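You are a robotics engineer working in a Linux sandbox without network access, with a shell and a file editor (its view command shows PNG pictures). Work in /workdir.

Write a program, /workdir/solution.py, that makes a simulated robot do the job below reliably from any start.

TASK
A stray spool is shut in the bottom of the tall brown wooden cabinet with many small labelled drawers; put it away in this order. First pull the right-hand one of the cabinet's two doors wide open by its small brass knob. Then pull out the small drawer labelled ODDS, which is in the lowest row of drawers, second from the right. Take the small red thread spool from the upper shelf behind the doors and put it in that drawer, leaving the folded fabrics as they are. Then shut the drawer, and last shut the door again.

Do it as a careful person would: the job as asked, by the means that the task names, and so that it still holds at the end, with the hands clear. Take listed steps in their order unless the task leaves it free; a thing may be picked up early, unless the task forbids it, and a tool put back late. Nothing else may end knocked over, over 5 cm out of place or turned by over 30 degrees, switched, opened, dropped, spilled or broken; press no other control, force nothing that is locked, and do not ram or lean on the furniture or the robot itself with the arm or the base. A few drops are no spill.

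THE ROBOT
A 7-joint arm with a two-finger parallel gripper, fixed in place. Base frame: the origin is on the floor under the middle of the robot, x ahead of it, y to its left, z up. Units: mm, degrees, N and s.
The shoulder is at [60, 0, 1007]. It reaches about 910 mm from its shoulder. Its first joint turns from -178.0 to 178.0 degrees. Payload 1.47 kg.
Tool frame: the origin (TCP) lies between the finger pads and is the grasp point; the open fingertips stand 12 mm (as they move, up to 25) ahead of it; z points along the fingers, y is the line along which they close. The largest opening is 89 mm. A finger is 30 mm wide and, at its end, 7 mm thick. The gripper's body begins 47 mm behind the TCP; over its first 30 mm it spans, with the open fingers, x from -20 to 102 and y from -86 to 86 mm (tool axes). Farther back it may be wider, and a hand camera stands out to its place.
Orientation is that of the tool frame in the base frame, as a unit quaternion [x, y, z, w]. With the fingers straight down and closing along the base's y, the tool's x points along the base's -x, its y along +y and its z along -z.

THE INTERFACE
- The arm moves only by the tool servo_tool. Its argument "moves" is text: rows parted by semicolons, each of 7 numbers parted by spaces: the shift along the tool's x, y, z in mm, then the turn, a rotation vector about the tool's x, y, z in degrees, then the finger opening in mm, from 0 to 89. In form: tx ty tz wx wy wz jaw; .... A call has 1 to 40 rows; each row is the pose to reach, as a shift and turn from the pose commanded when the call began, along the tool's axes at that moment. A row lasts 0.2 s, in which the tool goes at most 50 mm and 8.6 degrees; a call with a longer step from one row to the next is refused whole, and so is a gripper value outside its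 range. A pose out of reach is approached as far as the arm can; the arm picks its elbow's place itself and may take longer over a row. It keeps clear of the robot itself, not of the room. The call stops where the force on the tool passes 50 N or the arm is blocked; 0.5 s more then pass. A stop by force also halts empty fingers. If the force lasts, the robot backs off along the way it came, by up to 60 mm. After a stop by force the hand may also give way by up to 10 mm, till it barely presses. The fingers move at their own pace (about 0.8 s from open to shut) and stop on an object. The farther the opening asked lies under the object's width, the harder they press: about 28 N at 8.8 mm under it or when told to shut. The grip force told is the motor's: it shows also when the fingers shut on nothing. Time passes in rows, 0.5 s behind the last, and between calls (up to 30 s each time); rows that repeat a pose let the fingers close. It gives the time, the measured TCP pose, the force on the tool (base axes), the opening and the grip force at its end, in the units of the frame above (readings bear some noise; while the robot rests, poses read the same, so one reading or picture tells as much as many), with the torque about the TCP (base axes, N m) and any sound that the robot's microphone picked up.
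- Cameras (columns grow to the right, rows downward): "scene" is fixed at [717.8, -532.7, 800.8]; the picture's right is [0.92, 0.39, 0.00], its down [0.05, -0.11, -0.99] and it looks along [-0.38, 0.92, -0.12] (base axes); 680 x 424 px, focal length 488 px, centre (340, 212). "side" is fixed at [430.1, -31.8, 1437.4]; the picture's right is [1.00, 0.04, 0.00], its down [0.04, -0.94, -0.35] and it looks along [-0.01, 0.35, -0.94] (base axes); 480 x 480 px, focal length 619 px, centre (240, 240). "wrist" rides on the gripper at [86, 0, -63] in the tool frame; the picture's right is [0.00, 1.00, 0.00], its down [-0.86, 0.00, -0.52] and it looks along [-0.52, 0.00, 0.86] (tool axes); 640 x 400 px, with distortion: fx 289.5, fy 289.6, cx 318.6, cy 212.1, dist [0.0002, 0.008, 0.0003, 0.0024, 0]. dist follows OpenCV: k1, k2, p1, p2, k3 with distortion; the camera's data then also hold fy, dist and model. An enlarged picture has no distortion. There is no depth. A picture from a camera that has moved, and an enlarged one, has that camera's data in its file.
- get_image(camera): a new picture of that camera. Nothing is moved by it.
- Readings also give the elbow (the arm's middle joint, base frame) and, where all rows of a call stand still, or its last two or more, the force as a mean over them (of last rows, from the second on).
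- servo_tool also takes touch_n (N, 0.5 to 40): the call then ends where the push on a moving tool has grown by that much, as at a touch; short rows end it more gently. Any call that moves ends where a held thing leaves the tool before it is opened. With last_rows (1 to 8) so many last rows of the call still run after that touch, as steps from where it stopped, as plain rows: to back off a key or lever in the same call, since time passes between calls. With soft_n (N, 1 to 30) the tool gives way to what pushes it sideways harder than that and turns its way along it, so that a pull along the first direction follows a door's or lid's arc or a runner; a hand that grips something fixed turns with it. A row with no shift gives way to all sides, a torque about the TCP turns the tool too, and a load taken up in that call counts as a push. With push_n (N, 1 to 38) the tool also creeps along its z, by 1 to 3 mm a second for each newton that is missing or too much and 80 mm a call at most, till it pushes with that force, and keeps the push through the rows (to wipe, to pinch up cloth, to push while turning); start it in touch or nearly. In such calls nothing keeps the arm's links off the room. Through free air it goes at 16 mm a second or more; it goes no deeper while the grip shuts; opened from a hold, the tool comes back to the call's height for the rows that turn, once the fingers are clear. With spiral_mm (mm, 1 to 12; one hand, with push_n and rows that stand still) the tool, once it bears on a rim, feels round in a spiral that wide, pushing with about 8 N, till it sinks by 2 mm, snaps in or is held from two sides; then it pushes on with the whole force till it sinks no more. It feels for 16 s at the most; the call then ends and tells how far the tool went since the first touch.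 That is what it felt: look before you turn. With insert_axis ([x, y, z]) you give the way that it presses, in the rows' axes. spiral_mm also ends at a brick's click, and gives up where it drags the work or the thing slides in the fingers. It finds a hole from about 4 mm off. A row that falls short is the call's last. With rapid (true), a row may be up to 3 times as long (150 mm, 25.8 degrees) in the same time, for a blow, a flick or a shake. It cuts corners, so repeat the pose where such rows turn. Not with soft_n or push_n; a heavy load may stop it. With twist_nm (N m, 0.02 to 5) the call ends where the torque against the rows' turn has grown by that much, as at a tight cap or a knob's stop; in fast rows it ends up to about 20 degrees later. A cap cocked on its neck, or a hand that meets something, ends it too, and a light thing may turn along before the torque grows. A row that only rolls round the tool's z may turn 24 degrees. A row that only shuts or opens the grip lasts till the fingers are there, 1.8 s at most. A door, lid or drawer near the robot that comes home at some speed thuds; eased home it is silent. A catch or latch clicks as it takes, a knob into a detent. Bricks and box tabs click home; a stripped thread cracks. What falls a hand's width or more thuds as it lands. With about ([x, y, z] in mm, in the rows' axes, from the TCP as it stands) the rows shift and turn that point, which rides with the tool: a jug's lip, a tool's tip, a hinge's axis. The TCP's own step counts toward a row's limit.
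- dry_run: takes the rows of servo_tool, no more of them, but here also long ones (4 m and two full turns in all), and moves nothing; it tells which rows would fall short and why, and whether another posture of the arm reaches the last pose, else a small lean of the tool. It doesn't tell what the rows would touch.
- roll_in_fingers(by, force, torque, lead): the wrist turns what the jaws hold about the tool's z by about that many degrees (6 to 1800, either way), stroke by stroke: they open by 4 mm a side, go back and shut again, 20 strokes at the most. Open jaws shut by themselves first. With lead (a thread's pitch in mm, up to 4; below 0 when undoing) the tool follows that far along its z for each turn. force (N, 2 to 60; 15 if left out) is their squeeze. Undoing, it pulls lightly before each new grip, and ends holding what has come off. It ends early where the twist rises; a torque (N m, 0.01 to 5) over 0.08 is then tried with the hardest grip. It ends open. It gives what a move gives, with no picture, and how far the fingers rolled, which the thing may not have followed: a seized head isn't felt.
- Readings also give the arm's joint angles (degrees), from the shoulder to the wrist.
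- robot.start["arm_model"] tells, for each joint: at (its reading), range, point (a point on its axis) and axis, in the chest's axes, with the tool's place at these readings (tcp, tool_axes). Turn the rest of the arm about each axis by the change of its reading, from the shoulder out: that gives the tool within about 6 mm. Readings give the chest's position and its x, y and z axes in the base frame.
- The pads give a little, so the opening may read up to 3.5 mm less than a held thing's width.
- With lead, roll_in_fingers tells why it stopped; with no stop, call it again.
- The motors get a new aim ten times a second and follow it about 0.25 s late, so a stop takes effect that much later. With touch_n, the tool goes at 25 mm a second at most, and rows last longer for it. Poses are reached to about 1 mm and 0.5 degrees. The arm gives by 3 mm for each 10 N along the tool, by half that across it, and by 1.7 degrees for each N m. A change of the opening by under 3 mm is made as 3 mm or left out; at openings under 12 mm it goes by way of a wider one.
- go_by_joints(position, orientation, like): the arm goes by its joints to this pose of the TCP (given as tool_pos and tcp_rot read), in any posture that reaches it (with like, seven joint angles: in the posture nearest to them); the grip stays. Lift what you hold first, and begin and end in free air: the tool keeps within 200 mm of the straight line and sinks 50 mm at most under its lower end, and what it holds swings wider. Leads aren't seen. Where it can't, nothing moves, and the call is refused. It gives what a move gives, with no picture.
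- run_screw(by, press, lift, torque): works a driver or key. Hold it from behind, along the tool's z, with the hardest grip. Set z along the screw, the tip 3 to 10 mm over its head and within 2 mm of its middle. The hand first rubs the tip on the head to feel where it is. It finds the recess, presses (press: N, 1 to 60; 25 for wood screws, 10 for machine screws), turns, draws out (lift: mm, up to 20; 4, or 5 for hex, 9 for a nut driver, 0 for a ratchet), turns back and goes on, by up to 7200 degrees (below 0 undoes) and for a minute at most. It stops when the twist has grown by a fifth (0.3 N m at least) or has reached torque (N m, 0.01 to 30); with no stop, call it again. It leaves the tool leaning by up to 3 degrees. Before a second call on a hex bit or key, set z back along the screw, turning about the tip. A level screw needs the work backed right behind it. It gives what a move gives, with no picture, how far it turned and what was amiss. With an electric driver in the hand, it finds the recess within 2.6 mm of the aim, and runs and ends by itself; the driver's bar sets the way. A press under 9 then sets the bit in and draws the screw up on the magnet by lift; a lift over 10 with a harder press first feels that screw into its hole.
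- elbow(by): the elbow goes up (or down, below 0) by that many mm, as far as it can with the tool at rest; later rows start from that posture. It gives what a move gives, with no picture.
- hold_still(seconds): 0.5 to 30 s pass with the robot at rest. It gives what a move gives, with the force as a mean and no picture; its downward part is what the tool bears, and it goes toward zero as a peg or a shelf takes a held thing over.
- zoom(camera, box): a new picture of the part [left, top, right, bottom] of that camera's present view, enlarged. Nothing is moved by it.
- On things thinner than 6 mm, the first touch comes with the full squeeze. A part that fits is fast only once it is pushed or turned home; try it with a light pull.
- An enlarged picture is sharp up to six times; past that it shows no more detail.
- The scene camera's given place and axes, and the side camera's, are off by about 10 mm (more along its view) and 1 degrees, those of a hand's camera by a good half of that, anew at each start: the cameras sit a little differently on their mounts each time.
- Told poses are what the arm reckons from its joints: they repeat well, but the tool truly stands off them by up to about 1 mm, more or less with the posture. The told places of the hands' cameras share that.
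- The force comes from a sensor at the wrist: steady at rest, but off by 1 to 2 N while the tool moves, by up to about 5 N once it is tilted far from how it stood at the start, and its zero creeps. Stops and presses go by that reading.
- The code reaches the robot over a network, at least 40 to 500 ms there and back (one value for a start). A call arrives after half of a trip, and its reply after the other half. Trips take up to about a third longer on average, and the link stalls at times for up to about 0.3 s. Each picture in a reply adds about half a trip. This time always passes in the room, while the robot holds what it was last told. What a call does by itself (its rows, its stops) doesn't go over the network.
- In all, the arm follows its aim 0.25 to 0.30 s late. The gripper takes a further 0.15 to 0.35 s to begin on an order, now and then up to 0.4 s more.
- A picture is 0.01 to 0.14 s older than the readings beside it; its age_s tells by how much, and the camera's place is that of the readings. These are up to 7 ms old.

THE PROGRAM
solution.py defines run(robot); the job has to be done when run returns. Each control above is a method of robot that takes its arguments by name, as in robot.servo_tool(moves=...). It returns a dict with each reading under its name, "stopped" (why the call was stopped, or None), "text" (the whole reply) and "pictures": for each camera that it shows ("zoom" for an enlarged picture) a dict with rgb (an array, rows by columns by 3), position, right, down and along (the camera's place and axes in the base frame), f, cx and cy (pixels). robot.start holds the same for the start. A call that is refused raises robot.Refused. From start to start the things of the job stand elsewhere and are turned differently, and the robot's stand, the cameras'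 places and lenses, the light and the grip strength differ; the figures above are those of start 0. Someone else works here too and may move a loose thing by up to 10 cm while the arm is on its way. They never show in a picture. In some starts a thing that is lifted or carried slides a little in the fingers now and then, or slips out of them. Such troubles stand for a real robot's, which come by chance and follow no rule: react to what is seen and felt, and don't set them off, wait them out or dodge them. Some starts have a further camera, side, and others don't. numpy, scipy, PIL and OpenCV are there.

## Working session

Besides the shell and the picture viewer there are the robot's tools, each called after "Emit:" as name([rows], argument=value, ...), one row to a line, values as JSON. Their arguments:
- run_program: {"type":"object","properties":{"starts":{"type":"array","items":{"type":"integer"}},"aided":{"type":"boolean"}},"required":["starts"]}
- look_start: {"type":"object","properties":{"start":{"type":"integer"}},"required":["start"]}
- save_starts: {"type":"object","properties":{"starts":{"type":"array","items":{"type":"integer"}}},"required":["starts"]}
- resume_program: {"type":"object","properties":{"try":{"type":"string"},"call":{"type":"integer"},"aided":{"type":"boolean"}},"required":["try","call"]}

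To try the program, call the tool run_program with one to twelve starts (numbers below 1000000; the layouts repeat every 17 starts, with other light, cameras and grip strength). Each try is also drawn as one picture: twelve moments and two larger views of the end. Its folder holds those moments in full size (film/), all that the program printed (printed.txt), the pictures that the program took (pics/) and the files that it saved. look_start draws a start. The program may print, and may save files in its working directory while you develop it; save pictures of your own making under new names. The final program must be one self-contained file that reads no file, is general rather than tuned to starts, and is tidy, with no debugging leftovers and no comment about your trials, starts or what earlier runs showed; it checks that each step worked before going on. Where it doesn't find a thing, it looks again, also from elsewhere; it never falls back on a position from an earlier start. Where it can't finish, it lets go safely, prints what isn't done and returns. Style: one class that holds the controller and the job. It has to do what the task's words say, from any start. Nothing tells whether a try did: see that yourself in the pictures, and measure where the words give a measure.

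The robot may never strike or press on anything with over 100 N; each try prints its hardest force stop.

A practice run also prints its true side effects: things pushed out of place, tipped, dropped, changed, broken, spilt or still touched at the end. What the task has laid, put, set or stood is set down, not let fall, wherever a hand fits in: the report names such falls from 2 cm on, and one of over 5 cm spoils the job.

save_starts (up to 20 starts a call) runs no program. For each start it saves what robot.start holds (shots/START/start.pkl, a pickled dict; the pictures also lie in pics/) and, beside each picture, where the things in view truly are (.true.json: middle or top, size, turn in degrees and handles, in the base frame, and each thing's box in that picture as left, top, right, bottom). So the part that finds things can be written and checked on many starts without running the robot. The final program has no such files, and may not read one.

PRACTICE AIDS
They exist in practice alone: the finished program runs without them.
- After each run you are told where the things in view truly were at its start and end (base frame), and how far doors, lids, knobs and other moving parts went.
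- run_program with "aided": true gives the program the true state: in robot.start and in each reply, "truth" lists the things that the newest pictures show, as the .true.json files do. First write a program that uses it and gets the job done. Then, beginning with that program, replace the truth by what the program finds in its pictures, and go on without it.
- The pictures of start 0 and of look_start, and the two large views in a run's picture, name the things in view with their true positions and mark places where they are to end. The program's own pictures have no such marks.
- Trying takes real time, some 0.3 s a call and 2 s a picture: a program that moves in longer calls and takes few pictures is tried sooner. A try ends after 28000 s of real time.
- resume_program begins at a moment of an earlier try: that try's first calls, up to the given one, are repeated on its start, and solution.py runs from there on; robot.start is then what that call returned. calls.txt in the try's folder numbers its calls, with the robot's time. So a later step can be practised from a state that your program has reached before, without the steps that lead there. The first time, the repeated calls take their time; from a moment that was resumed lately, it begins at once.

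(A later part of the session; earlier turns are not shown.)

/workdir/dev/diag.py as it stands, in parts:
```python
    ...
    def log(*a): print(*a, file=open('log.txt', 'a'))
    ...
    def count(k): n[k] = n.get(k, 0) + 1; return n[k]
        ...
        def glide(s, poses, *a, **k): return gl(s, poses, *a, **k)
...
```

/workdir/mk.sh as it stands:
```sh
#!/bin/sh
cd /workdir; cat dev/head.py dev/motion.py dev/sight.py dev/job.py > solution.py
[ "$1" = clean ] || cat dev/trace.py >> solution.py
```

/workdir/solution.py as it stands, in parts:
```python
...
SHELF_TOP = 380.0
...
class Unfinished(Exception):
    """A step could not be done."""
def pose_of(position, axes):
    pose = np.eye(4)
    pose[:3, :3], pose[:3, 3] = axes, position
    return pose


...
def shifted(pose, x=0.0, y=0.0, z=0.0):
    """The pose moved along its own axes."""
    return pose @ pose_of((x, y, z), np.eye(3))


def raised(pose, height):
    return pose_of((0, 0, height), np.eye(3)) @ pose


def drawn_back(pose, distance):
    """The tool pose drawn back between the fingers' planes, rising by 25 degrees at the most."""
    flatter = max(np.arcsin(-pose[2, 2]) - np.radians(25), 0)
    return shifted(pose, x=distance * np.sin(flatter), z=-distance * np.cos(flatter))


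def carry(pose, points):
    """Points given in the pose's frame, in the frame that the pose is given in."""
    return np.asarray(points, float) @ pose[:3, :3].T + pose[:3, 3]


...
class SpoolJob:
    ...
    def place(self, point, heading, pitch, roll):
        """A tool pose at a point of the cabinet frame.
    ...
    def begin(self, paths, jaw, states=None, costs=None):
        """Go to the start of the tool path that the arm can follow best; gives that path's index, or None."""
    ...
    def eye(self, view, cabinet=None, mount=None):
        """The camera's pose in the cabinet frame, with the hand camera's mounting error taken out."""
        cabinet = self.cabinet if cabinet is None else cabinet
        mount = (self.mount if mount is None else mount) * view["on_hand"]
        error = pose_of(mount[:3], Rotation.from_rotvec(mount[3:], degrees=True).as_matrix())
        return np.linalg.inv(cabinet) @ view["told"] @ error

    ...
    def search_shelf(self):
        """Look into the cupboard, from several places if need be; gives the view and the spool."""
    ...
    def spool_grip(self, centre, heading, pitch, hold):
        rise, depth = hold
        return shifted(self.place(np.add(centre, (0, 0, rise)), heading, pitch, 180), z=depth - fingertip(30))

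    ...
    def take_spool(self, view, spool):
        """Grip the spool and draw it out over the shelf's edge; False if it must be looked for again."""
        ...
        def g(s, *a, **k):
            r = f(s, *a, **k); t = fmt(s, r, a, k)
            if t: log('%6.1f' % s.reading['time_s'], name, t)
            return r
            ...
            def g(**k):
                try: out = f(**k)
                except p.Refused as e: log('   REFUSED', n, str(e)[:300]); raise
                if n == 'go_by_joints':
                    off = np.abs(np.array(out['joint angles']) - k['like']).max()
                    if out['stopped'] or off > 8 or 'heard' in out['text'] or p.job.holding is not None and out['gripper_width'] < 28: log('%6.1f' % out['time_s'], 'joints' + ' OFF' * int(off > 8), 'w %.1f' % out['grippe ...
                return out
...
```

```bash
cd /workdir && cat dev/job.py dev/diag.py dev/trace.py
```

```text
    # --------------------------------------------------------------- the job

    def look_from(self, point, heading, pitch, roll=180):
        """A hand camera view from about this tool pose, or None if the arm can't get there."""
        options = list(product((0, -10, 10), (0, 30, -30), (0, -15, 15)))
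        paths = [[self.place(np.add(point, (0, nearer, 0)), heading + turn, pitch + tip, roll)] for tip, nearer, turn in options]
        costs = [0.6 * abs(tip) + 0.25 * abs(nearer) + 0.5 * abs(turn) for tip, nearer, turn in options]
        return None if self.begin(paths, 50.0, costs=costs) is None else self.picture()

    def rough_views(self):
        """Views to look for the cabinet in: each camera's, then the hand camera's from all round the robot."""
        for fresh in (False, True):
            for camera in sorted(self.robot.start["pictures"]):
                yield self.picture(camera) if fresh else self.view_of(self.robot.start["pictures"][camera], camera == "wrist")
        first = self.posture()[0]
        for bearing in [first] + sorted(range(-160, 161, 40), key=lambda bearing: abs(bearing - first)):
            tucked = np.array([self.posture()[0], -35, 0, 135, 0, 35, 170])
            if all(self.hop(stage) for stage in stages_along([self.posture(), tucked, np.r_[bearing, tucked[1:]]])):
                yield self.picture()

    def find_cabinet(self):
        for view in self.rough_views():
            score, cabinet = self.match_grid(view)
            if score > 5:
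                self.cabinet = cabinet
                if self.survey():
                    self.route_gap = 35.0
                    return
        raise Unfinished("the cabinet was not found")

    def survey(self):
        """Measure the cabinet's place with the hand camera; the door knobs tell which column of drawers is which."""
        front = self.look_from((20, -200, 850), 0, 58)
        if front is None:
            return False
        score, cabinet = self.match_grid(front)
        if score > 3:
            columns = np.round((np.linalg.inv(cabinet) @ self.cabinet)[0, 3] / DRAWER_PITCH)
            self.cabinet = shifted(cabinet, x=columns * DRAWER_PITCH)
        if self.fit_cabinet([front])[0] < 2:
            return False
        pairs = np.array([DOOR_KNOB * (side, 1, 1) + (u, 0, 0) for u in COLUMNS for side in (-1, 1)])
        near = np.array(list(product((-4, 0, 4), (0,), (-6, -3, 0, 3, 6))))
        scores = self.brass_score(front, (pairs[:, None] + near).reshape(-1, 3)).reshape(5, 2, -1).min(axis=1).max(axis=1)
        if scores.max() < 0.02:
            return False
        self.cabinet = shifted(self.cabinet, x=COLUMNS[scores.argmax()])
        views = [front]
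        for pose in (((-70, -160, 900), -40, 50), ((150, -160, 900), 40, 50),
                     ((-30, -150, 980), -30, 45), ((110, -150, 980), 30, 45)):
            view = self.look_from(*pose)
            if view is not None:
                self.fit_cabinet(views + [view])
                views += [view] * (len(self.label_middles(view)) >= 3)
                count, scatter = self.fit_cabinet(views)
                sights = np.array([self.eye(view)[:3, 2] for view in views])
                if count >= 12 and scatter < 1.2 and (sights @ sights.T).min() < np.cos(np.radians(50)):
                    return True
        return False

    def knob_grip(self, part, state, pitch):
        centre, heading = self.knob(part, state)
        return shifted(self.place(centre - (0, 2 * (part == "drawer"), 0), heading, pitch, 180), z=9 - fingertip(22))

    def search_knob(self, part):
        """Look down on the knob's whole way from above and learn how far open the part is."""
        for guess in sorted(np.linspace(0, TRAVEL[part], 4), key=lambda guess: abs(guess - self.state[part])):
            centre, heading = self.knob(part, guess)
            view = self.look_from((*(centre + turn_z(heading) @ (0, -60, 0))[:2], 790 if part == "door" else 860), heading, 72)
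            seen = view and self.knob_state(view, part)
            if seen is not None:
                self.state[part] = seen
                return
        raise Unfinished(f"the knob of the {part} was not found")

    def work_knob(self, part, goal):
        """Take the door or the drawer by its knob and bring it to the goal."""
        for _ in range(4):
            states = np.r_[self.state[part], np.linspace(self.state[part], goal, 13), goal]
            backs = np.r_[-55, np.zeros(13), -55]
            pitches = (45, 50, 55, 60, 65) if part == "door" else (35, 45, 55, 60)
            paths = [[shifted(self.knob_grip(part, state, pitch), z=back) for state, back in zip(states, backs)]
                     for pitch in pitches]
            choice = self.begin(paths, 50.0, [{**self.state, part: state} for state in states])
            if choice is None:
                continue
            seen = self.knob_state(self.picture(), part)
            if seen is None or abs(seen - self.state[part]) > 2 * TOLERANCE[part]:
                self.search_knob(part)
                continue
            moved = self.glide([shifted(paths[choice][1], z=-20)], 15) and self.glide([paths[choice][1]], 4, touch_n=6)
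            moved = moved and self.lead_knob(part, goal, pitches[choice])
            self.set_jaw(50.0)
            self.glide([shifted(self.aim, z=-55)], 20)
            seen = self.knob_state(self.picture(), part)
            if not moved or seen is None or abs(seen - goal) > 2 * TOLERANCE[part]:
                self.search_knob(part)
            if abs(self.state[part] - goal) < TOLERANCE[part] and (moved or goal > 0):
                return
        raise Unfinished(f"the {part} could not be moved as wanted")

    def lead_knob(self, part, goal, pitch):
        """Grip the knob and lead it to the goal, giving way to forces across its way; a shut part is pressed home."""
        tare = self.force()
        if not self.close_on(KNOB_WIDTHS):
            return False
        per_mm = 1.0 if part == "drawer" else np.degrees(1 / np.linalg.norm((DOOR_KNOB - HINGE)[:2]))
        last = goal if goal > 0 else min(16 * per_mm, self.state[part])
        stages = np.linspace(self.state[part], last, 2 + int(abs(last - self.state[part]) / per_mm / 75))
        give = np.zeros(3)

        def grip_at(state):
            return shifted(self.knob_grip(part, state, pitch), *give)

        for first, second in zip(stages, stages[1:]):
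            load = self.force() - tare
            for across in (self.aim[:3, 1], np.array([0.0, 0.0, 1.0])):
                if abs(load @ across) > 4:
                    give += 0.15 * (load @ across) * (across @ self.aim[:3, :3])
            states = np.linspace(first, second, 7)
            done = self.glide([grip_at(state) for state in states[1:]])
            self.state[part] = min(states, key=lambda state: np.linalg.norm((grip_at(state) - self.tool())[:3, 3]))
            if not done or not self.grips(KNOB_WIDTHS):
                return False
        if goal > 0:
            return True
        touched = not (self.glide([grip_at(4 * per_mm)], 2, touch_n=8) and self.glide([grip_at(-9 * per_mm)], 0.4, touch_n=5))
        self.state[part] = 0.0
        overshoot = (self.tool() - grip_at(0))[:3, 3] @ self.cabinet[:3, 1]
        return touched and -3 < overshoot < 8

    def spot_spool(self, view):
        return self.find_spool([view], (0, 16), (284, 200), (SHELF_TOP, FABRIC_TOP))

    def search_shelf(self):
        """Look into the cupboard, from several places if need be; gives the view and the spool."""
        for pose in (((135, -125, 565), 0, 45), ((100, -110, 540), -20, 40), ((170, -110, 540), 20, 40),
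                     ((135, -90, 500), 0, 35)):
            view = self.look_from(*pose)
            spool = view and self.spot_spool(view)
            if spool is not None:
                return view, spool
        return None, None

    def spool_grip(self, centre, heading, pitch, hold):
        rise, depth = hold
        return shifted(self.place(np.add(centre, (0, 0, rise)), heading, pitch, 180), z=depth - fingertip(30))

    def spool_grips(self, centre, axis, jaw):
        """Grips on the spool that keep the fingers off the jambs; the bite is how deep they take it between them."""
        fingers = list(product((-15, 15), (-jaw / 2 - 10, jaw / 2 + 10), range(-10, 26, 7)))
        bearing = np.degrees(np.arctan2(axis[1], axis[0]))
        grips = []
        for heading, pitch, (rise, depth) in product(range(-55, 66, 10), (23, 30, 37, 44, 50, 56), HOLDS if axis[2] else LYING_HOLDS):
            bite = depth + ((SPOOL_HALF - rise) * np.sin(np.radians(pitch)) if axis[2] else 5)
            askew = 0 if axis[2] else abs((heading - bearing + 45) % 90 - 45)
            path = [drawn_back(self.spool_grip(centre, heading, pitch, (rise, depth)), back) for back in (75, 45, 20, 0)]
            swept = np.array([carry(pose, fingers) for pose in np.linalg.inv(self.cabinet) @ path])
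            if bite > 5 and askew <= 35 and box_gap(swept, JAMBS).min() > 2:
                cost = 0.6 * max(48 - pitch, 0) + 0.1 * abs(heading) + 4 * max(18 - bite, 0) + askew
                grips.append({"heading": heading, "pitch": pitch, "hold": (rise, depth), "bite": bite, "path": path, "cost": cost})
        return grips

    def take_spool(self, view, spool):
        """Grip the spool and draw it out over the shelf's edge; False if it must be looked for again."""
        centre, axis = spool
        upright = bool(axis[2])
        half = SPOOL_HALF if upright else SPOOL_RADIUS
        for jaw in (50.0, 39.0) if upright else (66.0,):
            grips = self.spool_grips(centre, axis, jaw)
            choice = self.begin([grip["path"] for grip in grips], jaw, costs=[grip["cost"] for grip in grips]) if grips else None
            if choice is not None:
                break
        else:
            return False
        close = self.picture()
        seen = self.spot_spool(close)
        if seen is None or bool(seen[1][2]) != upright or (np.abs(seen[0] - centre) > (4, 8, 1)).any():
            return False
        centre = (self.find_spool([view, close], centre[:2] - 8, centre[:2] + 8, (centre[2] - half,)) or spool)[0]
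        heading, pitch, hold, bite = (grips[choice][key] for key in ("heading", "pitch", "hold", "bite"))
        grip, standoff = self.spool_grip(centre, heading, pitch, hold), self.aim
        self.glide([drawn_back(grip, 55), drawn_back(grip, 30)], 15)
        self.glide([grip], 3, touch_n=5)
        if np.linalg.norm((self.tool() - grip)[:3, 3]) < min(bite - 2, 6) and self.close_on(SPOOL_WIDTHS):
            self.holding = {"grip": self.aim, "pitch": pitch, "hold": hold, "half": half}
            nearer = min(25.0, centre[1] - SHELF_EDGE - SPOOL_RADIUS - 6)
            if bite < FIRM_BITE and nearer > 6:
                grip = self.spool_grip(centre + turn_z(heading) @ (0, -nearer, 0), heading, pitch, hold)
                self.glide([raised(self.aim, 4), raised(grip, 4)], 4)
                self.glide([raised(grip, -5)], 1, touch_n=3)
            else:
                if self.glide([raised(drawn_back(self.aim, 6), 7)], 5):
                    self.glide([standoff], 15)
                if not self.lost_spool():
                    return True
            self.holding = None
        self.glide([self.aim] * 4, jaw=jaw)
        self.glide([standoff], 15)
        return False

    def carry_up(self, paths, jaw, costs):
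        """Servo round the open drawer's front to the start of one of the tool paths; gives its index, or None."""
        options, ways, burdens = [], [], []
        for u, d, *angles in product((-30, 40, 120, 200), (-210, -260), (-30, 0, 30), (45, 62, 80), (180, 150, 210)):
            low, high = (self.place((u, d, z), *angles) for z in (540, 840))
            rise = poses_between(self.aim, low, 5) + poses_between(low, high, 6)
            for index in np.argsort(costs, kind="stable")[:6]:
                options.append((index, [low, high, paths[index][0]]))
                ways.append(rise + poses_between(high, paths[index][0], 4) + paths[index][1:])
                length = np.linalg.norm(np.diff(np.array([self.aim] + ways[-1])[:, :3, 3], axis=0), axis=1).sum()
                burdens.append(costs[index] + 0.03 * length)
        merits = self.rate_paths(np.tile(self.posture(), (len(ways), 1)), np.array(ways), jaw, calm=14)
        best = np.argmax(merits - burdens)
        index, corners = options[best]
        return index if merits[best] > 25 and self.glide(corners) and self.can_follow(paths[index], jaw) else None

    def set_spool_down(self):
        """Lower the spool into the drawer till it touches the bottom, and let go."""
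        held = self.holding
        spots = list(product((0, -30, 30, -60, 60), (62, 67, 75), (-55, -70, -85)))
        downs = [self.spool_grip((DRAWER_KNOB[0], d, DRAWER_FLOOR + held["half"] + 2), heading, pitch, held["hold"])
                 for heading, pitch, d in spots]
        paths = [[raised(down, height) for height in (100, 60, 30, 0)] for down in downs]
        costs = [2.5 * max(pitch - held["pitch"] - 15, 0) + 0.1 * abs(heading) for heading, pitch, _ in spots]
        width = self.reading["gripper_width"]
        for approach in (self.carry_up, self.begin, self.begin, self.begin):
            choice = approach(paths, width + 10, costs=costs)
            if choice is not None and self.glide([paths[choice][2]], 15):
                self.glide([raised(downs[choice], -12)], 1.5, touch_n=4)
            if self.lost_spool() or (choice is not None and self.tool()[2, 3] < downs[choice][2, 3] + 22):
                break
            if choice is not None:
                self.glide([paths[choice][0]], 15)
        else:
            raise Unfinished("the spool could not be lowered into the drawer")
        self.holding = None
        self.glide([self.aim] * 4, jaw=width + 11)
        if choice is not None:
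            self.glide([paths[choice][0]], 12)

    def spool_in_drawer(self):
        """Whether red thread shows through the drawer's open top, from the front, either side or above."""
        u, d = np.meshgrid(np.arange(75, 166), np.arange(15 - self.state["drawer"], 0))
        opening = np.stack([u, d, np.full(u.shape, DRAWER_RIM)], axis=-1)
        for pose in (((90, -110, 880), -30, 75), ((150, -110, 880), 30, 75),
                     ((120, -130, 840), 0, 70, 0), ((120, -100, 850), 0, 80)):
            view = self.look_from(*pose)
            if view and (self.sample(view, spool_colours(view["rgb"])[0], opening) > 0.6).sum() > 50:
                return True
        return False

    def move_spool(self):
        for _ in range(8):
            view, spool = self.search_shelf()
            if spool is None:
                if self.spool_in_drawer():
                    return
                raise Unfinished("the spool is neither on the shelf nor in the drawer")
            if self.take_spool(view, spool):
                self.set_spool_down()
                if self.spool_in_drawer():
                    return
        raise Unfinished("the spool could not be brought to the drawer")

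    def stand_clear(self):
        view = self.look_from((20, -200, 850), 0, 58)
        for part in ("drawer", "door"):
            seen = view and self.knob_state(view, part)
            if seen is None or seen > TOLERANCE[part]:
                self.search_knob(part)
                if self.state[part] > TOLERANCE[part]:
                    self.work_knob(part, 0.0)

    def let_go(self):
        """Leave off safely: a held spool goes back where it was taken from, and the hand draws back."""
        if self.holding is not None and self.grips(SPOOL_WIDTHS):
            grip = self.holding["grip"]
            if self.begin([[raised(drawn_back(grip, back), 5) for back in (75, 45, 20, 0)]], 50.0) is None:
                print("The spool stays in the fingers, as there is no safe place within reach.")
                return
            self.glide([raised(grip, 7)], 5, touch_n=5)
            self.glide([raised(self.aim, -12)], 1.5, touch_n=4)
        elif self.jaw > 0:
            return
        self.holding = None
        self.set_jaw(56.0)
        self.glide([drawn_back(self.aim, 60)], 15)

    def run(self):
        steps = [("find the cabinet", self.find_cabinet),
                 ("open the right-hand door", lambda: self.work_knob("door", DOOR_WIDE)),
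                 ("pull out the drawer ODDS", lambda: self.work_knob("drawer", DRAWER_OUT)),
                 ("put the spool in the drawer", self.move_spool),
                 ("shut the drawer", lambda: self.work_knob("drawer", 0.0)),
                 ("shut the door", lambda: self.work_knob("door", 0.0)),
                 ("stand clear and check that both are shut", self.stand_clear)]
        for number, (_, step) in enumerate(steps):
            try:
                step()
            except (Unfinished, self.robot.Refused) as reason:
                print(f"Stopped, as {reason}. Not done: {'; '.join(name for name, _ in steps[number:])}.")
                with suppress(self.robot.Refused):
                    self.let_go()
                return
        print("The spool is in the drawer ODDS; the drawer and the door are shut.")


def run(robot):
    SpoolJob(robot).run()


def _diag(modes):
    def log(*a): print(*a, file=open('log.txt', 'a'))
    J = SpoolJob; n = {}
    def count(k): n[k] = n.get(k, 0) + 1; return n[k]
    if 'blind' in modes:
        rv = J.rough_views
        def rough(s):
            skip = 2 * len(s.robot.start['pictures'])
            for i, v in enumerate(rv(s)):
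                if i >= skip: yield v
        J.rough_views = rough
    if 'knobslip' in modes:
        lk = J.lead_knob
        def lead(s, part, goal, pitch):
            if count(('lead', part, goal)) == 1:
                mid = 0.45 * TRAVEL[part]; lk(s, part, mid, pitch); s.state[part] = mid + 0.12 * TRAVEL[part]; log('DIAG let go of', part, 'at', mid); return False
            return lk(s, part, goal, pitch)
        J.lead_knob = lead
    if 'lying' in modes:
        co = J.close_on
        def close(s, widths):
            r = co(s, widths)
            if r and widths == SPOOL_WIDTHS and count('lying') == 1:
                s.glide([s.aim] * 4, jaw=60.0); up = raised(s.aim, 17); s.glide([up], 5)
                side = shifted(up, y=45); s.glide([side], 22); s.glide([raised(side, 15), raised(drawn_back(up, 50), 15)], 15); log('DIAG tipped the spool'); return False
            return r
        J.close_on = close
        gl = J.glide
        def glide(s, poses, *a, **k): return gl(s, poses, *a, **k)
    if 'letgo' in modes:
        cu = J.carry_up
        def carry_up(s, *a, **k): cu(s, *a, **k); raise Unfinished('DIAG')
        J.carry_up = carry_up
    if 'reopen' in modes:
        sc = J.stand_clear
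        def stand(s):
            s.work_knob('drawer', DRAWER_OUT); log('DIAG reopened:', s.spool_in_drawer()); s.work_knob('drawer', 0.0); sc(s)
        J.stand_clear = stand


def _trace():
    np.set_printoptions(precision=1, suppress=True, linewidth=220)
    def log(*a): print(*a, file=open('log.txt', 'a'))
    def wrap(name, fmt):
        f = getattr(SpoolJob, name)
        def g(s, *a, **k):
            r = f(s, *a, **k); t = fmt(s, r, a, k)
            if t: log('%6.1f' % s.reading['time_s'], name, t)
            return r
        setattr(SpoolJob, name, g)
    def st(s):
        l = s.reading; inv = np.linalg.inv(s.cabinet); z = inv[:3, :3] @ s.tool()[:3, 2]
        snd = [x for x in l['text'].split('\n') if 'sound' in x or 'short' in x or 'heard' in x]
        return 'pos %s h%.0f p%.0f F %s w %.1f q %s gap %.0f %s %s' % (carry(inv, l['tool_pos']), np.degrees(np.arctan2(-z[0], z[1])), -np.degrees(np.arcsin(np.clip(z[2],-1,1))), s.force() @ s.cabinet[:3, :3], l['gripper_width'], s.posture().round().astype(int).tolist(), s.clearance(s.posture()[None], l['gripper_width'], fingers=False)[0], (l['stopped'] or '')[:60], snd or '')
    wrap('glide', lambda s, r, a, k: st(s))
    wrap('hop', lambda s, r, a, k: None if r else 'FAILED ' + st(s))
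    wrap('route', lambda s, r, a, k: 'NONE' if r is None else None)
    wrap('begin', lambda s, r, a, k: '%s %s fk %.1f' % (r, st(s), np.linalg.norm((s.tool_at(s.posture())[0] - s.tool())[:3, 3])))
    wrap('travel', lambda s, r, a, k: None if r else 'FAILED')
    wrap('match_grid', lambda s, r, a, k: '%.1f' % r[0])
    wrap('fit_cabinet', lambda s, r, a, k: '%d %.2f mount %s cab %s' % (*r, s.mount, np.r_[s.cabinet[:2, 3], np.degrees(np.arctan2(s.cabinet[1, 0], s.cabinet[0, 0]))].round(2).tolist()))
    wrap('knob_state', lambda s, r, a, k: '%s %s score %.3f (believed %.1f)' % (a[1], r, s.brass_score(a[0], s.knob(a[1], r or 0)[0][None])[0], s.state[a[1]]))
    wrap('find_spool', lambda s, r, a, k: 'None' if r is None else '%s %s score %.2f' % (*r, s.spool_score(a[0], r[0][None], r[1][None])[0]))
    wrap('carry_up', lambda s, r, a, k: '-> %s' % r)
    glide0 = SpoolJob.glide
    def glide1(s, poses, *a, **k):
        if len(poses) == 3 and s.holding is not None:
            q = s.posture()[None]; low = 99
            for A, B in zip([s.aim] + poses, poses):
                for P in poses_between(A, B, 12): q = s.track(q, P[None], 5)[0]; low = min(low, s.clearance(q, 40.)[0])
            log('   carry via', [carry(np.linalg.inv(s.cabinet), P[:3, 3]).round().tolist() for P in poses], 'predicted', q[0].round(), 'gap %.0f' % low)
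        return glide0(s, poses, *a, **k)
    SpoolJob.glide = glide1
    for n in ('work_knob', 'take_spool', 'set_spool_down', 'search_knob', 'spool_in_drawer', 'survey', 'lead_knob'): wrap(n, lambda s, r, a, k: '-> %s' % (r,))
    init = SpoolJob.__init__
    class Spy:
        def __init__(p, r): p.r = r; p.start = r.start; p.Refused = r.Refused
        def __getattr__(p, n):
            f = getattr(p.r, n)
            def g(**k):
                try: out = f(**k)
                except p.Refused as e: log('   REFUSED', n, str(e)[:300]); raise
                if n == 'go_by_joints':
                    off = np.abs(np.array(out['joint angles']) - k['like']).max()
                    if out['stopped'] or off > 8 or 'heard' in out['text'] or p.job.holding is not None and out['gripper_width'] < 28: log('%6.1f' % out['time_s'], 'joints' + ' OFF' * int(off > 8), 'w %.1f' % out['gripper_width'], carry(np.linalg.inv(p.job.cabinet), out['tool_pos']), 'from', p.job.posture().round().tolist(), 'like', np.round(k['like']).tolist(), 'got', np.round(out['joint angles']).tolist(), (out['stopped'] or '')[:60], [x for x in out['text'].split('\n') if 'heard' in x] or '')
                return out
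            return g
    def spy(s, r): init(s, r); s.robot = Spy(r); s.robot.job = s
    SpoolJob.__init__ = spy
_trace()
```

```bash
cd /workdir && cut -c1-230 runs/021_start7/log.txt | grep -v " joints OFF" | sed -n '25,110p'; ls runs/021_start7 runs/021_start7/film | head -40
```

```text
  63.4 glide pos [ 358.5 -254.8  563.4] h95 p60 F [-0.  -0.4  0. ] w 50.5 q [29, 89, -57, 79, 77, 88, -7] gap 18  
  65.0 glide pos [ 385.3 -252.4  611.3] h96 p60 F [-0.1 -0.5 -0.2] w 50.5 q [26, 85, -59, 76, 73, 92, -6] gap 54  
  65.0 knob_state door 96.5 score 0.085 (believed 96.0)
  65.0 work_knob -> None
  74.5 begin 1 pos [120.6 -72.5 777.7] h-1 p45 F [-0.1 -0.6  0.1] w 50.5 q [62, 24, -30, 132, 138, 25, 39] gap 55   fk 0.3
  74.5 knob_state drawer 0.0 score 0.088 (believed 0.0)
  77.2 glide pos [119.8 -47.  752.8] h0 p45 F [ 0.5 -0.5  0. ] w 50.5 q [62, 31, -30, 127, 139, 28, 42] gap 41  
  79.4 glide pos [118.9 -32.7 739. ] h0 p45 F [ 0.1 -0.4  0.1] w 50.5 q [61, 35, -29, 124, 140, 28, 42] gap 23  
  81.4 glide pos [119.4 -32.9 739. ] h0 p45 F [ 1.6 -0.5  0. ] w 20.1 q [61, 35, -29, 124, 140, 28, 42] gap 15  
  83.5 glide pos [ 119.5 -101.8  739. ] h0 p45 F [0.4 0.2 0.4] w 20.1 q [62, 27, -32, 137, 144, 33, 33] gap 81  
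  85.7 glide pos [ 119.3 -170.5  739.1] h1 p45 F [-0.2 -0.8  0.2] w 20.1 q [61, 20, -36, 149, 144, 37, 25] gap 81  
  85.7 lead_knob -> True
  87.5 glide pos [ 119.3 -170.5  739.1] h0 p45 F [ 0.2 -0.2  0.1] w 50.5 q [61, 20, -36, 149, 144, 37, 25] gap 24  
  89.1 glide pos [ 120.3 -210.2  777.1] h0 p45 F [-0.  -0.4 -0.4] w 50.5 q [61, 4, -39, 157, 140, 29, 22] gap 74  
  89.1 knob_state drawer 137.88 score 0.087 (believed 138.0)
  89.1 work_knob -> None
  96.3 begin 0 pos [ 134.1 -124.6  565.1] h0 p45 F [ 0.1 -0.4 -0.1] w 50.5 q [36, 56, -11, 125, 156, 48, 12] gap 25   fk 0.7
  96.3 find_spool [129.4  43.  402. ] [0. 0. 1.] score 0.89
 115.6 begin 160 pos [ 96.8 -26.5 453.2] h-25 p50 F [-0.  -0.4  0.2] w 50.5 q [54, 94, -14, 92, 16, -40, -156] gap 24   fk 0.1
 115.6 find_spool [130.   42.6 402. ] [0. 0. 1.] score 0.90
 115.6 find_spool [129.4  43.  402. ] [0. 0. 1.] score 0.88
 118.0 glide pos [114.7  10.6 432.3] h-24 p50 F [-0.1 -0.6  0.6] w 50.5 q [52, 101, -18, 78, 13, -32, -152] gap 28  
 121.0 glide pos [125.7  35.3 419.5] h-24 p50 F [-0.1 -0.5  0.3] w 50.5 q [50, 106, -20, 66, 13, -26, -152] gap 15  
 123.3 glide pos [125.6  35.3 419.5] h-24 p50 F [-0.1 -0.6  0.1] w 0.0 q [50, 106, -20, 67, 13, -26, -152] gap 15  
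 125.7 glide pos [125.6  35.3 419.5] h-24 p50 F [-0.1 -0.4  0.3] w 49.8 q [50, 106, -20, 67, 13, -26, -152] gap 15  
 128.0 glide pos [ 96.6 -26.8 452.7] h-24 p50 F [-0.  -0.3  0.4] w 49.8 q [56, 94, -17, 92, 14, -39, -152] gap 24  
 128.0 take_spool -> False
 133.4 begin 0 pos [ 135.5 -125.1  565.3] h-0 p45 F [ 0.2 -0.5 -0.2] w 49.8 q [45, 82, -26, 122, -22, -73, -157] gap 26   fk 0.3
 133.4 find_spool [172.   61.6 402. ] [0. 0. 1.] score 0.86
 164.2 begin 249 pos [165.2 -16.4 456.1] h-5 p50 F [-0.1 -0.5 -0.1] w 49.8 q [10, 94, 14, 87, -14, -36, 159] gap 17   fk 0.3
 164.2 find_spool [173.4  60.6 402. ] [0. 0. 1.] score 0.87
 164.2 find_spool [172.6  61.2 402. ] [0. 0. 1.] score 0.84
 166.5 glide pos [169.3  24.3 436.6] h-5 p50 F [ 0.1 -0.8  0.2] w 49.8 q [11, 102, 20, 72, -10, -27, 150] gap 18  
 169.5 glide pos [171.9  51.  423.5] h-5 p50 F [-0.1 -0.8  0.2] w 49.8 q [13, 108, 22, 59, -10, -20, 150] gap 13  
 171.3 glide pos [172.1  51.2 424.6] h-5 p50 F [-0.6 -1.2  2.6] w 30.4 q [13, 108, 22, 59, -10, -21, 150] gap 12  
 173.7 glide pos [171.9  51.3 424.1] h-5 p50 F [ 0.3 -0.6 -0.2] w 60.4 q [13, 108, 22, 59, -10, -21, 150] gap 13  
 175.4 glide pos [171.7  51.6 441. ] h-5 p50 F [ 0.5 -0.5 -0.1] w 60.4 q [13, 104, 21, 65, -8, -22, 150] gap 1  
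 177.1 glide pos [127.2  55.4 440.8] h-5 p50 F [ 0.6 -0.5  0.6] w 60.4 q [19, 103, 20, 67, -1, -26, 149] gap -9  
 179.2 glide pos [155.4   2.3 466.6] h-4 p51 F [ 0.1 -0.6  0.1] w 60.4 q [10, 93, 18, 87, -8, -33, 152] gap -7 stopped in row 7: the arm was blocked (hand on something out 
DIAG tipped the spool
 181.4 glide pos [154.1   2.4 466.6] h-4 p51 F [ 0.1 -0.6  0.2] w 50.5 q [10, 93, 18, 87, -8, -33, 151] gap -6  
 182.8 glide pos [163.5 -16.9 456.1] h-4 p50 F [-0.  -0.4  0.3] w 50.5 q [7, 95, 19, 88, -12, -36, 151] gap 18  
 182.8 take_spool -> False
 186.8 begin 0 pos [ 135.2 -125.   565.4] h-0 p45 F [ 0.3 -0.4  0.2] w 50.5 q [-5, 77, 18, 128, -19, -56, 145] gap 26   fk 0.6
 186.8 find_spool [143.   64.6 402. ] [0. 0. 1.] score 0.89
 193.0 begin 293 pos [149.9 -12.9 456.1] h5 p50 F [ 0.3 -0.6  0.1] w 50.5 q [2, 96, 21, 87, -23, -31, 148] gap 16   fk 1.2
 193.0 find_spool [143.   63.6 402. ] [0. 0. 1.] score 0.91
 193.0 find_spool [143.   64.6 402. ] [0. 0. 1.] score 0.90
 195.4 glide pos [146.1  27.3 437. ] h5 p50 F [ 0.2 -0.8  0.3] w 50.5 q [6, 103, 24, 73, -21, -22, 147] gap 22  
 198.3 glide pos [143.9  54.1 424.2] h5 p50 F [-0.1 -0.5  0.2] w 50.5 q [9, 109, 28, 60, -22, -16, 145] gap 20  
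 200.1 glide pos [145.1  54.8 425.4] h5 p50 F [ 1.2 -1.8  3.6] w 30.8 q [8, 109, 29, 60, -22, -16, 145] gap 20  
 201.7 glide pos [144.1  48.5 433.2] h6 p50 F [-0.  -0.7 -0.4] w 30.8 q [7, 106, 27, 65, -21, -18, 145] gap 17  
 203.7 glide pos [149.8 -13.  456. ] h5 p50 F [ 0.2 -0.2 -0.3] w 30.8 q [2, 96, 20, 87, -23, -30, 148] gap 13  
 203.7 take_spool -> True
   carry via [[200.0, -210.0, 540.0], [200.0, -210.0, 840.0], [120.0, -62.0, 857.0]] predicted [ 35.   9.  -2. 136.  38.   9. 132.] gap 3
 210.9 glide pos [120.9 -59.9 857. ] h0 p62 F [ 0.2 -0.6  0.1] w 30.8 q [33, 10, 0, 136, 36, 10, 134] gap 24  
 210.9 carry_up -> 0
 212.9 glide pos [121.1 -60.7 786.6] h0 p62 F [ 0.2 -0.5  0.4] w 30.8 q [21, 22, 16, 133, 55, -1, 114] gap 25  
 218.1 glide pos [121.4 -60.  758.1] h0 p62 F [ 0.1 -0.6  0.9] w 30.8 q [12, 28, 26, 130, 60, -7, 106] gap 14 stopped in row 23: the force on the tool changed by as much  
 220.3 glide pos [120.6 -60.9 758.2] h0 p62 F [ 0.3 -0.4  0.4] w 41.4 q [12, 28, 26, 131, 60, -7, 106] gap 10  
 223.1 glide pos [119.5 -64.1 856.6] h1 p62 F [-0.1 -0.6 -0.3] w 41.4 q [33, 9, 0, 136, 37, 10, 132] gap 28  
 223.1 set_spool_down -> None
 239.6 glide pos [  90.  -109.8  879.6] h-31 p75 F [-0.1 -0.3  0.2] w 49.8 q [13, 24, 33, 103, 152, -46, 44] gap 28  
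 239.6 begin 0 pos [  90.  -109.8  879.6] h-31 p75 F [-0.1 -0.3  0.2] w 49.8 q [13, 24, 33, 103, 152, -46, 44] gap 28   fk 0.2
 239.6 spool_in_drawer -> True
 247.3 begin 1 pos [ 120.5 -210.2  777.7] h-0 p45 F [ 0.4 -0.5  0.1] w 49.8 q [13, 3, 8, 156, 142, 26, 17] gap 74   fk 0.3
 247.3 knob_state drawer 139.32 score 0.085 (believed 138.0)
 249.3 glide pos [ 119.4 -185.8  752.1] h0 p45 F [-0.  -0.6  0.3] w 49.8 q [14, 12, 8, 151, 147, 29, 11] gap 41  
 251.3 glide pos [ 119.5 -170.8  738.2] h0 p45 F [ 0.1 -0.8  0. ] w 49.8 q [15, 17, 8, 147, 150, 30, 9] gap 23  
 253.1 glide pos [ 119.3 -170.9  738.3] h0 p45 F [-0.8 -0.7  0.5] w 19.8 q [15, 17, 8, 147, 150, 30, 9] gap 15  
 255.3 glide pos [ 119.2 -110.2  738.4] h0 p45 F [ 1.3 -0.7  0.2] w 19.8 q [18, 23, 9, 136, 152, 24, 10] gap -14  
 257.5 glide pos [119.3 -49.5 738.1] h0 p45 F [ 0.8 -0.7  0.5] w 19.8 q [21, 30, 9, 123, 153, 18, 11] gap -14  
 260.4 glide pos [119.3 -37.  738.4] h0 p45 F [ 2.  -1.  -0.5] w 19.8 q [22, 32, 9, 120, 153, 17, 12] gap 6  
 266.9 glide pos [119.1 -28.2 738.3] h0 p45 F [ 1.3 -1.6  0.3] w 19.8 q [22, 33, 9, 118, 153, 16, 12] gap 2 stopped in row 29: the force on the tool changed by as much  
 266.9 lead_knob -> True
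 269.5 glide pos [119.2 -28.  738.8] h0 p45 F [ 0.2 -0.8  0.3] w 50.5 q [22, 33, 9, 118, 152, 16, 12] gap 21  
 271.1 glide pos [119.4 -67.3 777.4] h0 p45 F [-0.  -1.1  0. ] w 50.5 q [18, 22, 12, 128, 149, 15, 16] gap 51  
 271.1 knob_state drawer 0.0 score 0.086 (believed 0.0)
 271.1 work_knob -> None
 282.3 begin 3 pos [ 384.3 -251.5  611.6] h96 p60 F [ 0.1 -0.4 -0.1] w 50.5 q [12, 70, -32, 79, 47, 75, 2] gap 53   fk 0.1
 282.3 knob_state door 96.25 score 0.086 (believed 96.0)
 284.4 glide pos [ 368.6 -253.3  581.3] h96 p60 F [ 0.2 -0.4  0.4] w 50.5 q [12, 72, -31, 80, 48, 71, 1] gap 35  
 286.3 glide pos [ 358.6 -253.6  563.5] h96 p60 F [-0.  -0.1  0.1] w 50.5 q [13, 73, -29, 81, 49, 69, 1] gap 18  
 288.3 glide pos [ 358.7 -253.6  563.7] h96 p60 F [-0.  -0.1  0.4] w 23.6 q [13, 73, -29, 81, 49, 69, 1] gap 10  
 290.5 glide pos [ 289.4 -260.7  563.7] h80 p60 F [ 1.1 -0.1  0.1] w 23.6 q [19, 64, -27, 102, 61, 59, 4] gap -32  
 292.7 glide pos [ 220.3 -248.8  563.8] h65 p60 F [-0.  -3.   0.9] w 23.6 q [24, 57, -23, 117, 77, 50, 7] gap -31  
runs/021_start7:
calls.txt
film
film.png
log.txt
pics
printed.txt
solution.py

runs/021_start7/film:
00_0s.png
01_18s.png
02_43s.png
03_62s.png
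04_79s.png
05_102s.png
06_121s.png
07_153s.png
08_181s.png
09_218s.png
10_271s.png
11_317s.png
```

```bash
cd /workdir && python - <<'EOF'
s = open('dev/diag.py').read()
add = '''    if 'lay' in modes:
        wk = J.work_knob
        def work(s, part, goal):
            if part == 'drawer' and count('lay') == 1:
                sg = J.spool_grips
                J.spool_grips = lambda s, *a: [g for g in sg(s, *a) if g['pitch'] <= 30 and g['bite'] >= 13]
                for _ in range(3):
                    view, spool = s.search_shelf()
                    if s.take_spool(view, spool): break
                J.spool_grips = sg
                h = s.holding
                if h:
                    pitch = h['pitch'] + 42
                    opts = [(u, hd) for u in (120, 150, 100) for hd in (20, 0, -20)]
                    downs = [s.spool_grip((u, 42, SHELF_TOP + 34), hd, pitch, h['hold']) for u, hd in opts]
                    paths = [[raised(drawn_back(d, b), 8) for b in (75, 45, 20, 0)] for d in downs]
                    c = s.begin(paths, 40.0)
                    log('DIAG lay', h['pitch'], c)
                    s.glide([paths[c][-1]], 10); s.glide([raised(downs[c], -20)], 1.5, touch_n=3)
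                    s.holding = None; s.glide([s.aim] * 6, jaw=60.0); s.glide([raised(s.aim, 25)], 10); s.glide([raised(paths[c][0], 10)], 15)
            return wk(s, part, goal)
        J.work_knob = work
'''
s = s.replace("    if 'letgo' in modes:", add + "    if 'letgo' in modes:")
open('dev/diag.py', 'w').write(s)
EOF
./mk.sh && cat dev/diag.py >> solution.py && echo "_diag(['lay'])" >> solution.py && python -c "import ast;ast.parse(open('solution.py').read())"
```

```text
(no output)
```

Emit:
run_program(starts=[2,13])

```text
start 2: the program crashed; ended at 108 s after 63 calls; force stops 0; side effects: spool red is still touched; picture: runs/022_start2/film.png
truly, at the start (base frame, mm): button cabinet right door middle [300.0, -583.0, 381.0], turned to 0.0 degrees (shut 0.0, open 100.0); odds drawer middle [371.0, -611.0, 728.0], slid to 0.0 (shut 0.0, open 144.0); snaps drawer middle [286.0, -696.0, 898.0], slid to 0.0 (shut 0.0, open 144.0); tabs drawer middle [286.0, -696.0, 813.0], slid to 0.0 (shut 0.0, open 144.0); cream large button drawer middle [286.0, -696.0, 983.0], slid to 0.0 (shut 0.0, open 144.0); thimbles drawer middle [371.0, -611.0, 898.0], slid to 0.0 (shut 0.0, open 144.0); tapes drawer middle [371.0, -611.0, 813.0], slid to 0.0 (shut 0.0, open 144.0); mends drawer middle [286.0, -696.0, 728.0], slid to 0.0 (shut 0.0, open 144.0); beige large button drawer middle [371.0, -611.0, 983.0], slid to 0.0 (shut 0.0, open 144.0); teal large button drawer middle [286.0, -696.0, 1068.0], slid to 0.0 (shut 0.0, open 144.0); green large button drawer middle [371.0, -611.0, 1068.0], slid to 0.0 (shut 0.0, open 144.0)
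truly, at the end (base frame, mm): button cabinet right door middle [78.0, -583.0, 381.0], turned to 96.2 degrees (shut 0.0, open 100.0); odds drawer middle [371.0, -611.0, 728.0], slid to 0.0 (shut 0.0, open 144.0); small plastic thread spool middle [311.0, -531.0, 434.0], turned 167.0 degrees; carded fat quarter middle [417.0, -686.0, 405.0], turned -135.0 degrees; carded fat quarter middle [417.0, -686.0, 388.0], turned -135.0 degrees; carded fat quarter middle [538.0, -566.0, 405.0], turned -135.0 degrees; carded fat quarter middle [538.0, -566.0, 388.0], turned -135.0 degrees; button cabinet left door middle [512.0, -370.0, 381.0], turned to 0.0 degrees (shut 0.0, open 100.0); spares drawer middle [456.0, -526.0, 728.0], slid to 0.0 (shut 0.0, open 144.0); mends drawer middle [286.0, -696.0, 728.0], slid to 0.0 (shut 0.0, open 144.0); carded fat quarter middle [658.0, -445.0, 405.0], turned -135.0 degrees; carded fat quarter middle [658.0, -445.0, 388.0], turned -135.0 degrees; spools drawer middle [540.0, -441.0, 728.0], slid to 0.0 (shut 0.0, open 144.0); tapes drawer middle [371.0, -611.0, 813.0], slid to 0.0 (shut 0.0, open 144.0); chalk drawer middle [456.0, -526.0, 813.0], slid to 0.0 (shut 0.0, open 144.0); tabs drawer middle [286.0, -696.0, 813.0], slid to 0.0 (shut 0.0, open 144.0)
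truly, parts that move: button cabinet right door turns from 0 (shut) to 100 (open) degrees: 0 at the start, 0 to 96.2 on the way, 96.2 at the end; odds drawer slides from 0 (shut) to 144 (open) mm: 0 at the start, 0 to 0 on the way, 0 at the end; snaps drawer slides from 0 (shut) to 144 (open) mm: 0 at the start, 0 to 0 on the way, 0 at the end; tabs drawer slides from 0 (shut) to 144 (open) mm: 0 at the start, 0 to 0 on the way, 0 at the end; cream large button drawer slides from 0 (shut) to 144 (open) mm: 0 at the start, 0 to 0 on the way, 0 at the end; thimbles drawer slides from 0 (shut) to 144 (open) mm: 0 at the start, 0 to 0 on the way, 0 at the end; tapes drawer slides from 0 (shut) to 144 (open) mm: 0 at the start, 0 to 0 on the way, 0 at the end; mends drawer slides from 0 (shut) to 144 (open) mm: 0 at the start, 0 to 0 on the way, 0 at the end
Traceback (most recent call last):
  File "solution.py", line 978, in run
    SpoolJob(robot).run()
    ~~~~~~~~~~~~~~~~~~~^^
  File "solution.py", line 968, in run
    step()
    ~~~~^^
  File "solution.py", line 961, in <lambda>
    ("pull out the drawer ODDS", lambda: self.work_knob("drawer", DRAWER_OUT)),
                                         ~~~~~~~~~~~~~~^^^^^^^^^^^^^^^^^^^^^^
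  File "solution.py", line 1080, in work
    s.glide([paths[c][-1]], 10); s.glide([raised(downs[c], -20)], 1.5, touch_n=3)
             ~~~~~^^^
TypeError: list indices must be integers or slices, not NoneType

start 13: the program crashed; ended at 130 s after 82 calls; force stops 0; side effects: spool red is still touched; picture: runs/022_start13/film.png
truly, at the start (base frame, mm): button cabinet right door middle [624.0, -200.0, 381.0], turned to 0.0 degrees (shut 0.0, open 100.0); odds drawer middle [694.0, -170.0, 728.0], slid to 0.0 (shut 0.0, open 144.0); white large button drawer middle [694.0, 190.0, 898.0], slid to 0.0 (shut 0.0, open 144.0); bobbins drawer middle [694.0, 190.0, 813.0], slid to 0.0 (shut 0.0, open 144.0); grey large button drawer middle [694.0, 70.0, 898.0], slid to 0.0 (shut 0.0, open 144.0); blanks drawer middle [694.0, 70.0, 813.0], slid to 0.0 (shut 0.0, open 144.0); blue large button drawer middle [694.0, 190.0, 983.0], slid to 0.0 (shut 0.0, open 144.0); floss drawer middle [694.0, 190.0, 728.0], slid to 0.0 (shut 0.0, open 144.0); purple large button drawer middle [694.0, 70.0, 983.0], slid to 0.0 (shut 0.0, open 144.0); spools drawer middle [694.0, 70.0, 728.0], slid to 0.0 (shut 0.0, open 144.0); pink large button drawer middle [694.0, 190.0, 1068.0], slid to 0.0 (shut 0.0, open 144.0); black large button drawer middle [694.0, -50.0, 898.0], slid to 0.0 (shut 0.0, open 144.0); chalk drawer middle [694.0, -50.0, 813.0], slid to 0.0 (shut 0.0, open 144.0); orange large button drawer middle [694.0, 70.0, 1068.0], slid to 0.0 (shut 0.0, open 144.0); brown large button drawer middle [694.0, -50.0, 983.0], slid to 0.0 (shut 0.0, open 144.0); spares drawer middle [694.0, -50.0, 728.0], slid to 0.0 (shut 0.0, open 144.0)
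truly, at the end (base frame, mm): button cabinet right door middle [467.0, -356.0, 381.0], turned to 95.7 degrees (shut 0.0, open 100.0); odds drawer middle [694.0, -170.0, 728.0], slid to 0.0 (shut 0.0, open 144.0); small plastic thread spool middle [607.0, -169.0, 433.0], turned -90.0 degrees; carded fat quarter middle [766.0, -174.0, 405.0], turned -90.0 degrees; carded fat quarter middle [766.0, -174.0, 388.0], turned -90.0 degrees; carded fat quarter middle [766.0, -4.0, 405.0], turned -90.0 degrees; carded fat quarter middle [766.0, -4.0, 388.0], turned -90.0 degrees; button cabinet left door middle [624.0, 100.0, 381.0], turned to 0.0 degrees (shut 0.0, open 100.0); spares drawer middle [694.0, -50.0, 728.0], slid to 0.0 (shut 0.0, open 144.0); mends drawer middle [694.0, -290.0, 728.0], slid to 0.0 (shut 0.0, open 144.0); tapes drawer middle [694.0, -170.0, 813.0], slid to 0.0 (shut 0.0, open 144.0); spools drawer middle [694.0, 70.0, 728.0], slid to 0.0 (shut 0.0, open 144.0); chalk drawer middle [694.0, -50.0, 813.0], slid to 0.0 (shut 0.0, open 144.0); tabs drawer middle [694.0, -290.0, 813.0], slid to 0.0 (shut 0.0, open 144.0); carded fat quarter middle [766.0, -20.0, 105.0], turned -90.0 degrees; blanks drawer middle [694.0, 70.0, 813.0], slid to 0.0 (shut 0.0, open 144.0)
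truly, parts that move: button cabinet right door turns from 0 (shut) to 100 (open) degrees: 0 at the start, 0 to 95.7 on the way, 95.7 at the end; odds drawer slides from 0 (shut) to 144 (open) mm: 0 at the start, 0 to 0 on the way, 0 at the end; white large button drawer slides from 0 (shut) to 144 (open) mm: 0 at the start, 0 to 0 on the way, 0 at the end; bobbins drawer slides from 0 (shut) to 144 (open) mm: 0 at the start, 0 to 0 on the way, 0 at the end; grey large button drawer slides from 0 (shut) to 144 (open) mm: 0 at the start, 0 to 0 on the way, 0 at the end; blanks drawer slides from 0 (shut) to 144 (open) mm: 0 at the start, 0 to 0 on the way, 0 at the end; blue large button drawer slides from 0 (shut) to 144 (open) mm: 0 at the start, 0 to 0 on the way, 0 at the end; floss drawer slides from 0 (shut) to 144 (open) mm: 0 at the start, 0 to 0 on the way, 0 at the end
Traceback (most recent call last):
  File "solution.py", line 978, in run
    SpoolJob(robot).run()
    ~~~~~~~~~~~~~~~~~~~^^
  File "solution.py", line 968, in run
    step()
    ~~~~^^
  File "solution.py", line 961, in <lambda>
    ("pull out the drawer ODDS", lambda: self.work_knob("drawer", DRAWER_OUT)),
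                                         ~~~~~~~~~~~~~~^^^^^^^^^^^^^^^^^^^^^^
  File "solution.py", line 1080, in work
    s.glide([paths[c][-1]], 10); s.glide([raised(downs[c], -20)], 1.5, touch_n=3)
             ~~~~~^^^
TypeError: list indices must be integers or slices, not NoneType
```

```bash
cd /workdir && grep -E "DIAG|take_spool|find_spool" runs/022_start*/log.txt | cut -c1-200; python - <<'EOF'
s = open('dev/diag.py').read()
a = s.index("                    pitch = h['pitch'] + 42"); b = s.index("            return wk(s, part, goal)")
s = s[:a] + '''                    cen = carry(np.linalg.inv(h['grip']), carry(s.cabinet, spool[0])); up = h['grip'][2, :3]
                    downs = []
                    for u, hd, p, r in product((120, 150, 95), (20, 0, -20), (37, 44, 50, 56, 62), (120, 130, 140, 150, 210, 220, 230, 240)):
                        P = shifted(s.place((u, 46, SHELF_TOP + 30), hd, p, r), *(-cen)); ax = s.cabinet[:3, :3].T @ P[:3, :3] @ up
                        if 0.6 < ax[2] < 0.76 and ax[1] > -0.1: downs.append(P)
                    paths = [[pose_of(s.cabinet[:3, :3] @ (0, -b, 8 + 0.3 * b), np.eye(3)) @ d for b in (75, 45, 20, 0)] for d in downs]
                    c = s.begin(paths, 40.0)
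                    log('DIAG lay', h['pitch'], len(paths), c)
                    if c is None: raise Unfinished('DIAG no way')
                    s.glide([paths[c][-1]], 10); s.glide([raised(downs[c], -20)], 1.5, touch_n=3)
                    s.holding = None; s.glide([s.aim] * 6, jaw=66.0); s.glide([shifted(s.aim, z=-35)], 10); s.glide([raised(paths[c][0], 20)], 15)
''' + s[b:]
open('dev/diag.py', 'w').write(s)
EOF
./mk.sh && cat dev/diag.py >> solution.py && echo "_diag(['lay'])" >> solution.py && python -c "import ast;ast.parse(open('solution.py').read())"
```

```text
runs/022_start13/log.txt:  98.8 find_spool [112.4  61.  402. ] [0. 0. 1.] score 0.89
runs/022_start13/log.txt: 117.6 find_spool [112.   59.4 402. ] [0. 0. 1.] score 0.92
runs/022_start13/log.txt: 117.6 find_spool [112.   60.6 402. ] [0. 0. 1.] score 0.90
runs/022_start13/log.txt: 130.1 take_spool -> True
runs/022_start13/log.txt:DIAG lay 30 None
runs/022_start2/log.txt:  89.2 find_spool [112.6  48.  402. ] [0. 0. 1.] score 0.89
runs/022_start2/log.txt:  95.3 find_spool [112.4  45.  402. ] [0. 0. 1.] score 0.91
runs/022_start2/log.txt:  95.3 find_spool [112.6  48.  402. ] [0. 0. 1.] score 0.89
runs/022_start2/log.txt: 107.9 take_spool -> True
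runs/022_start2/log.txt:DIAG lay 30 None
```

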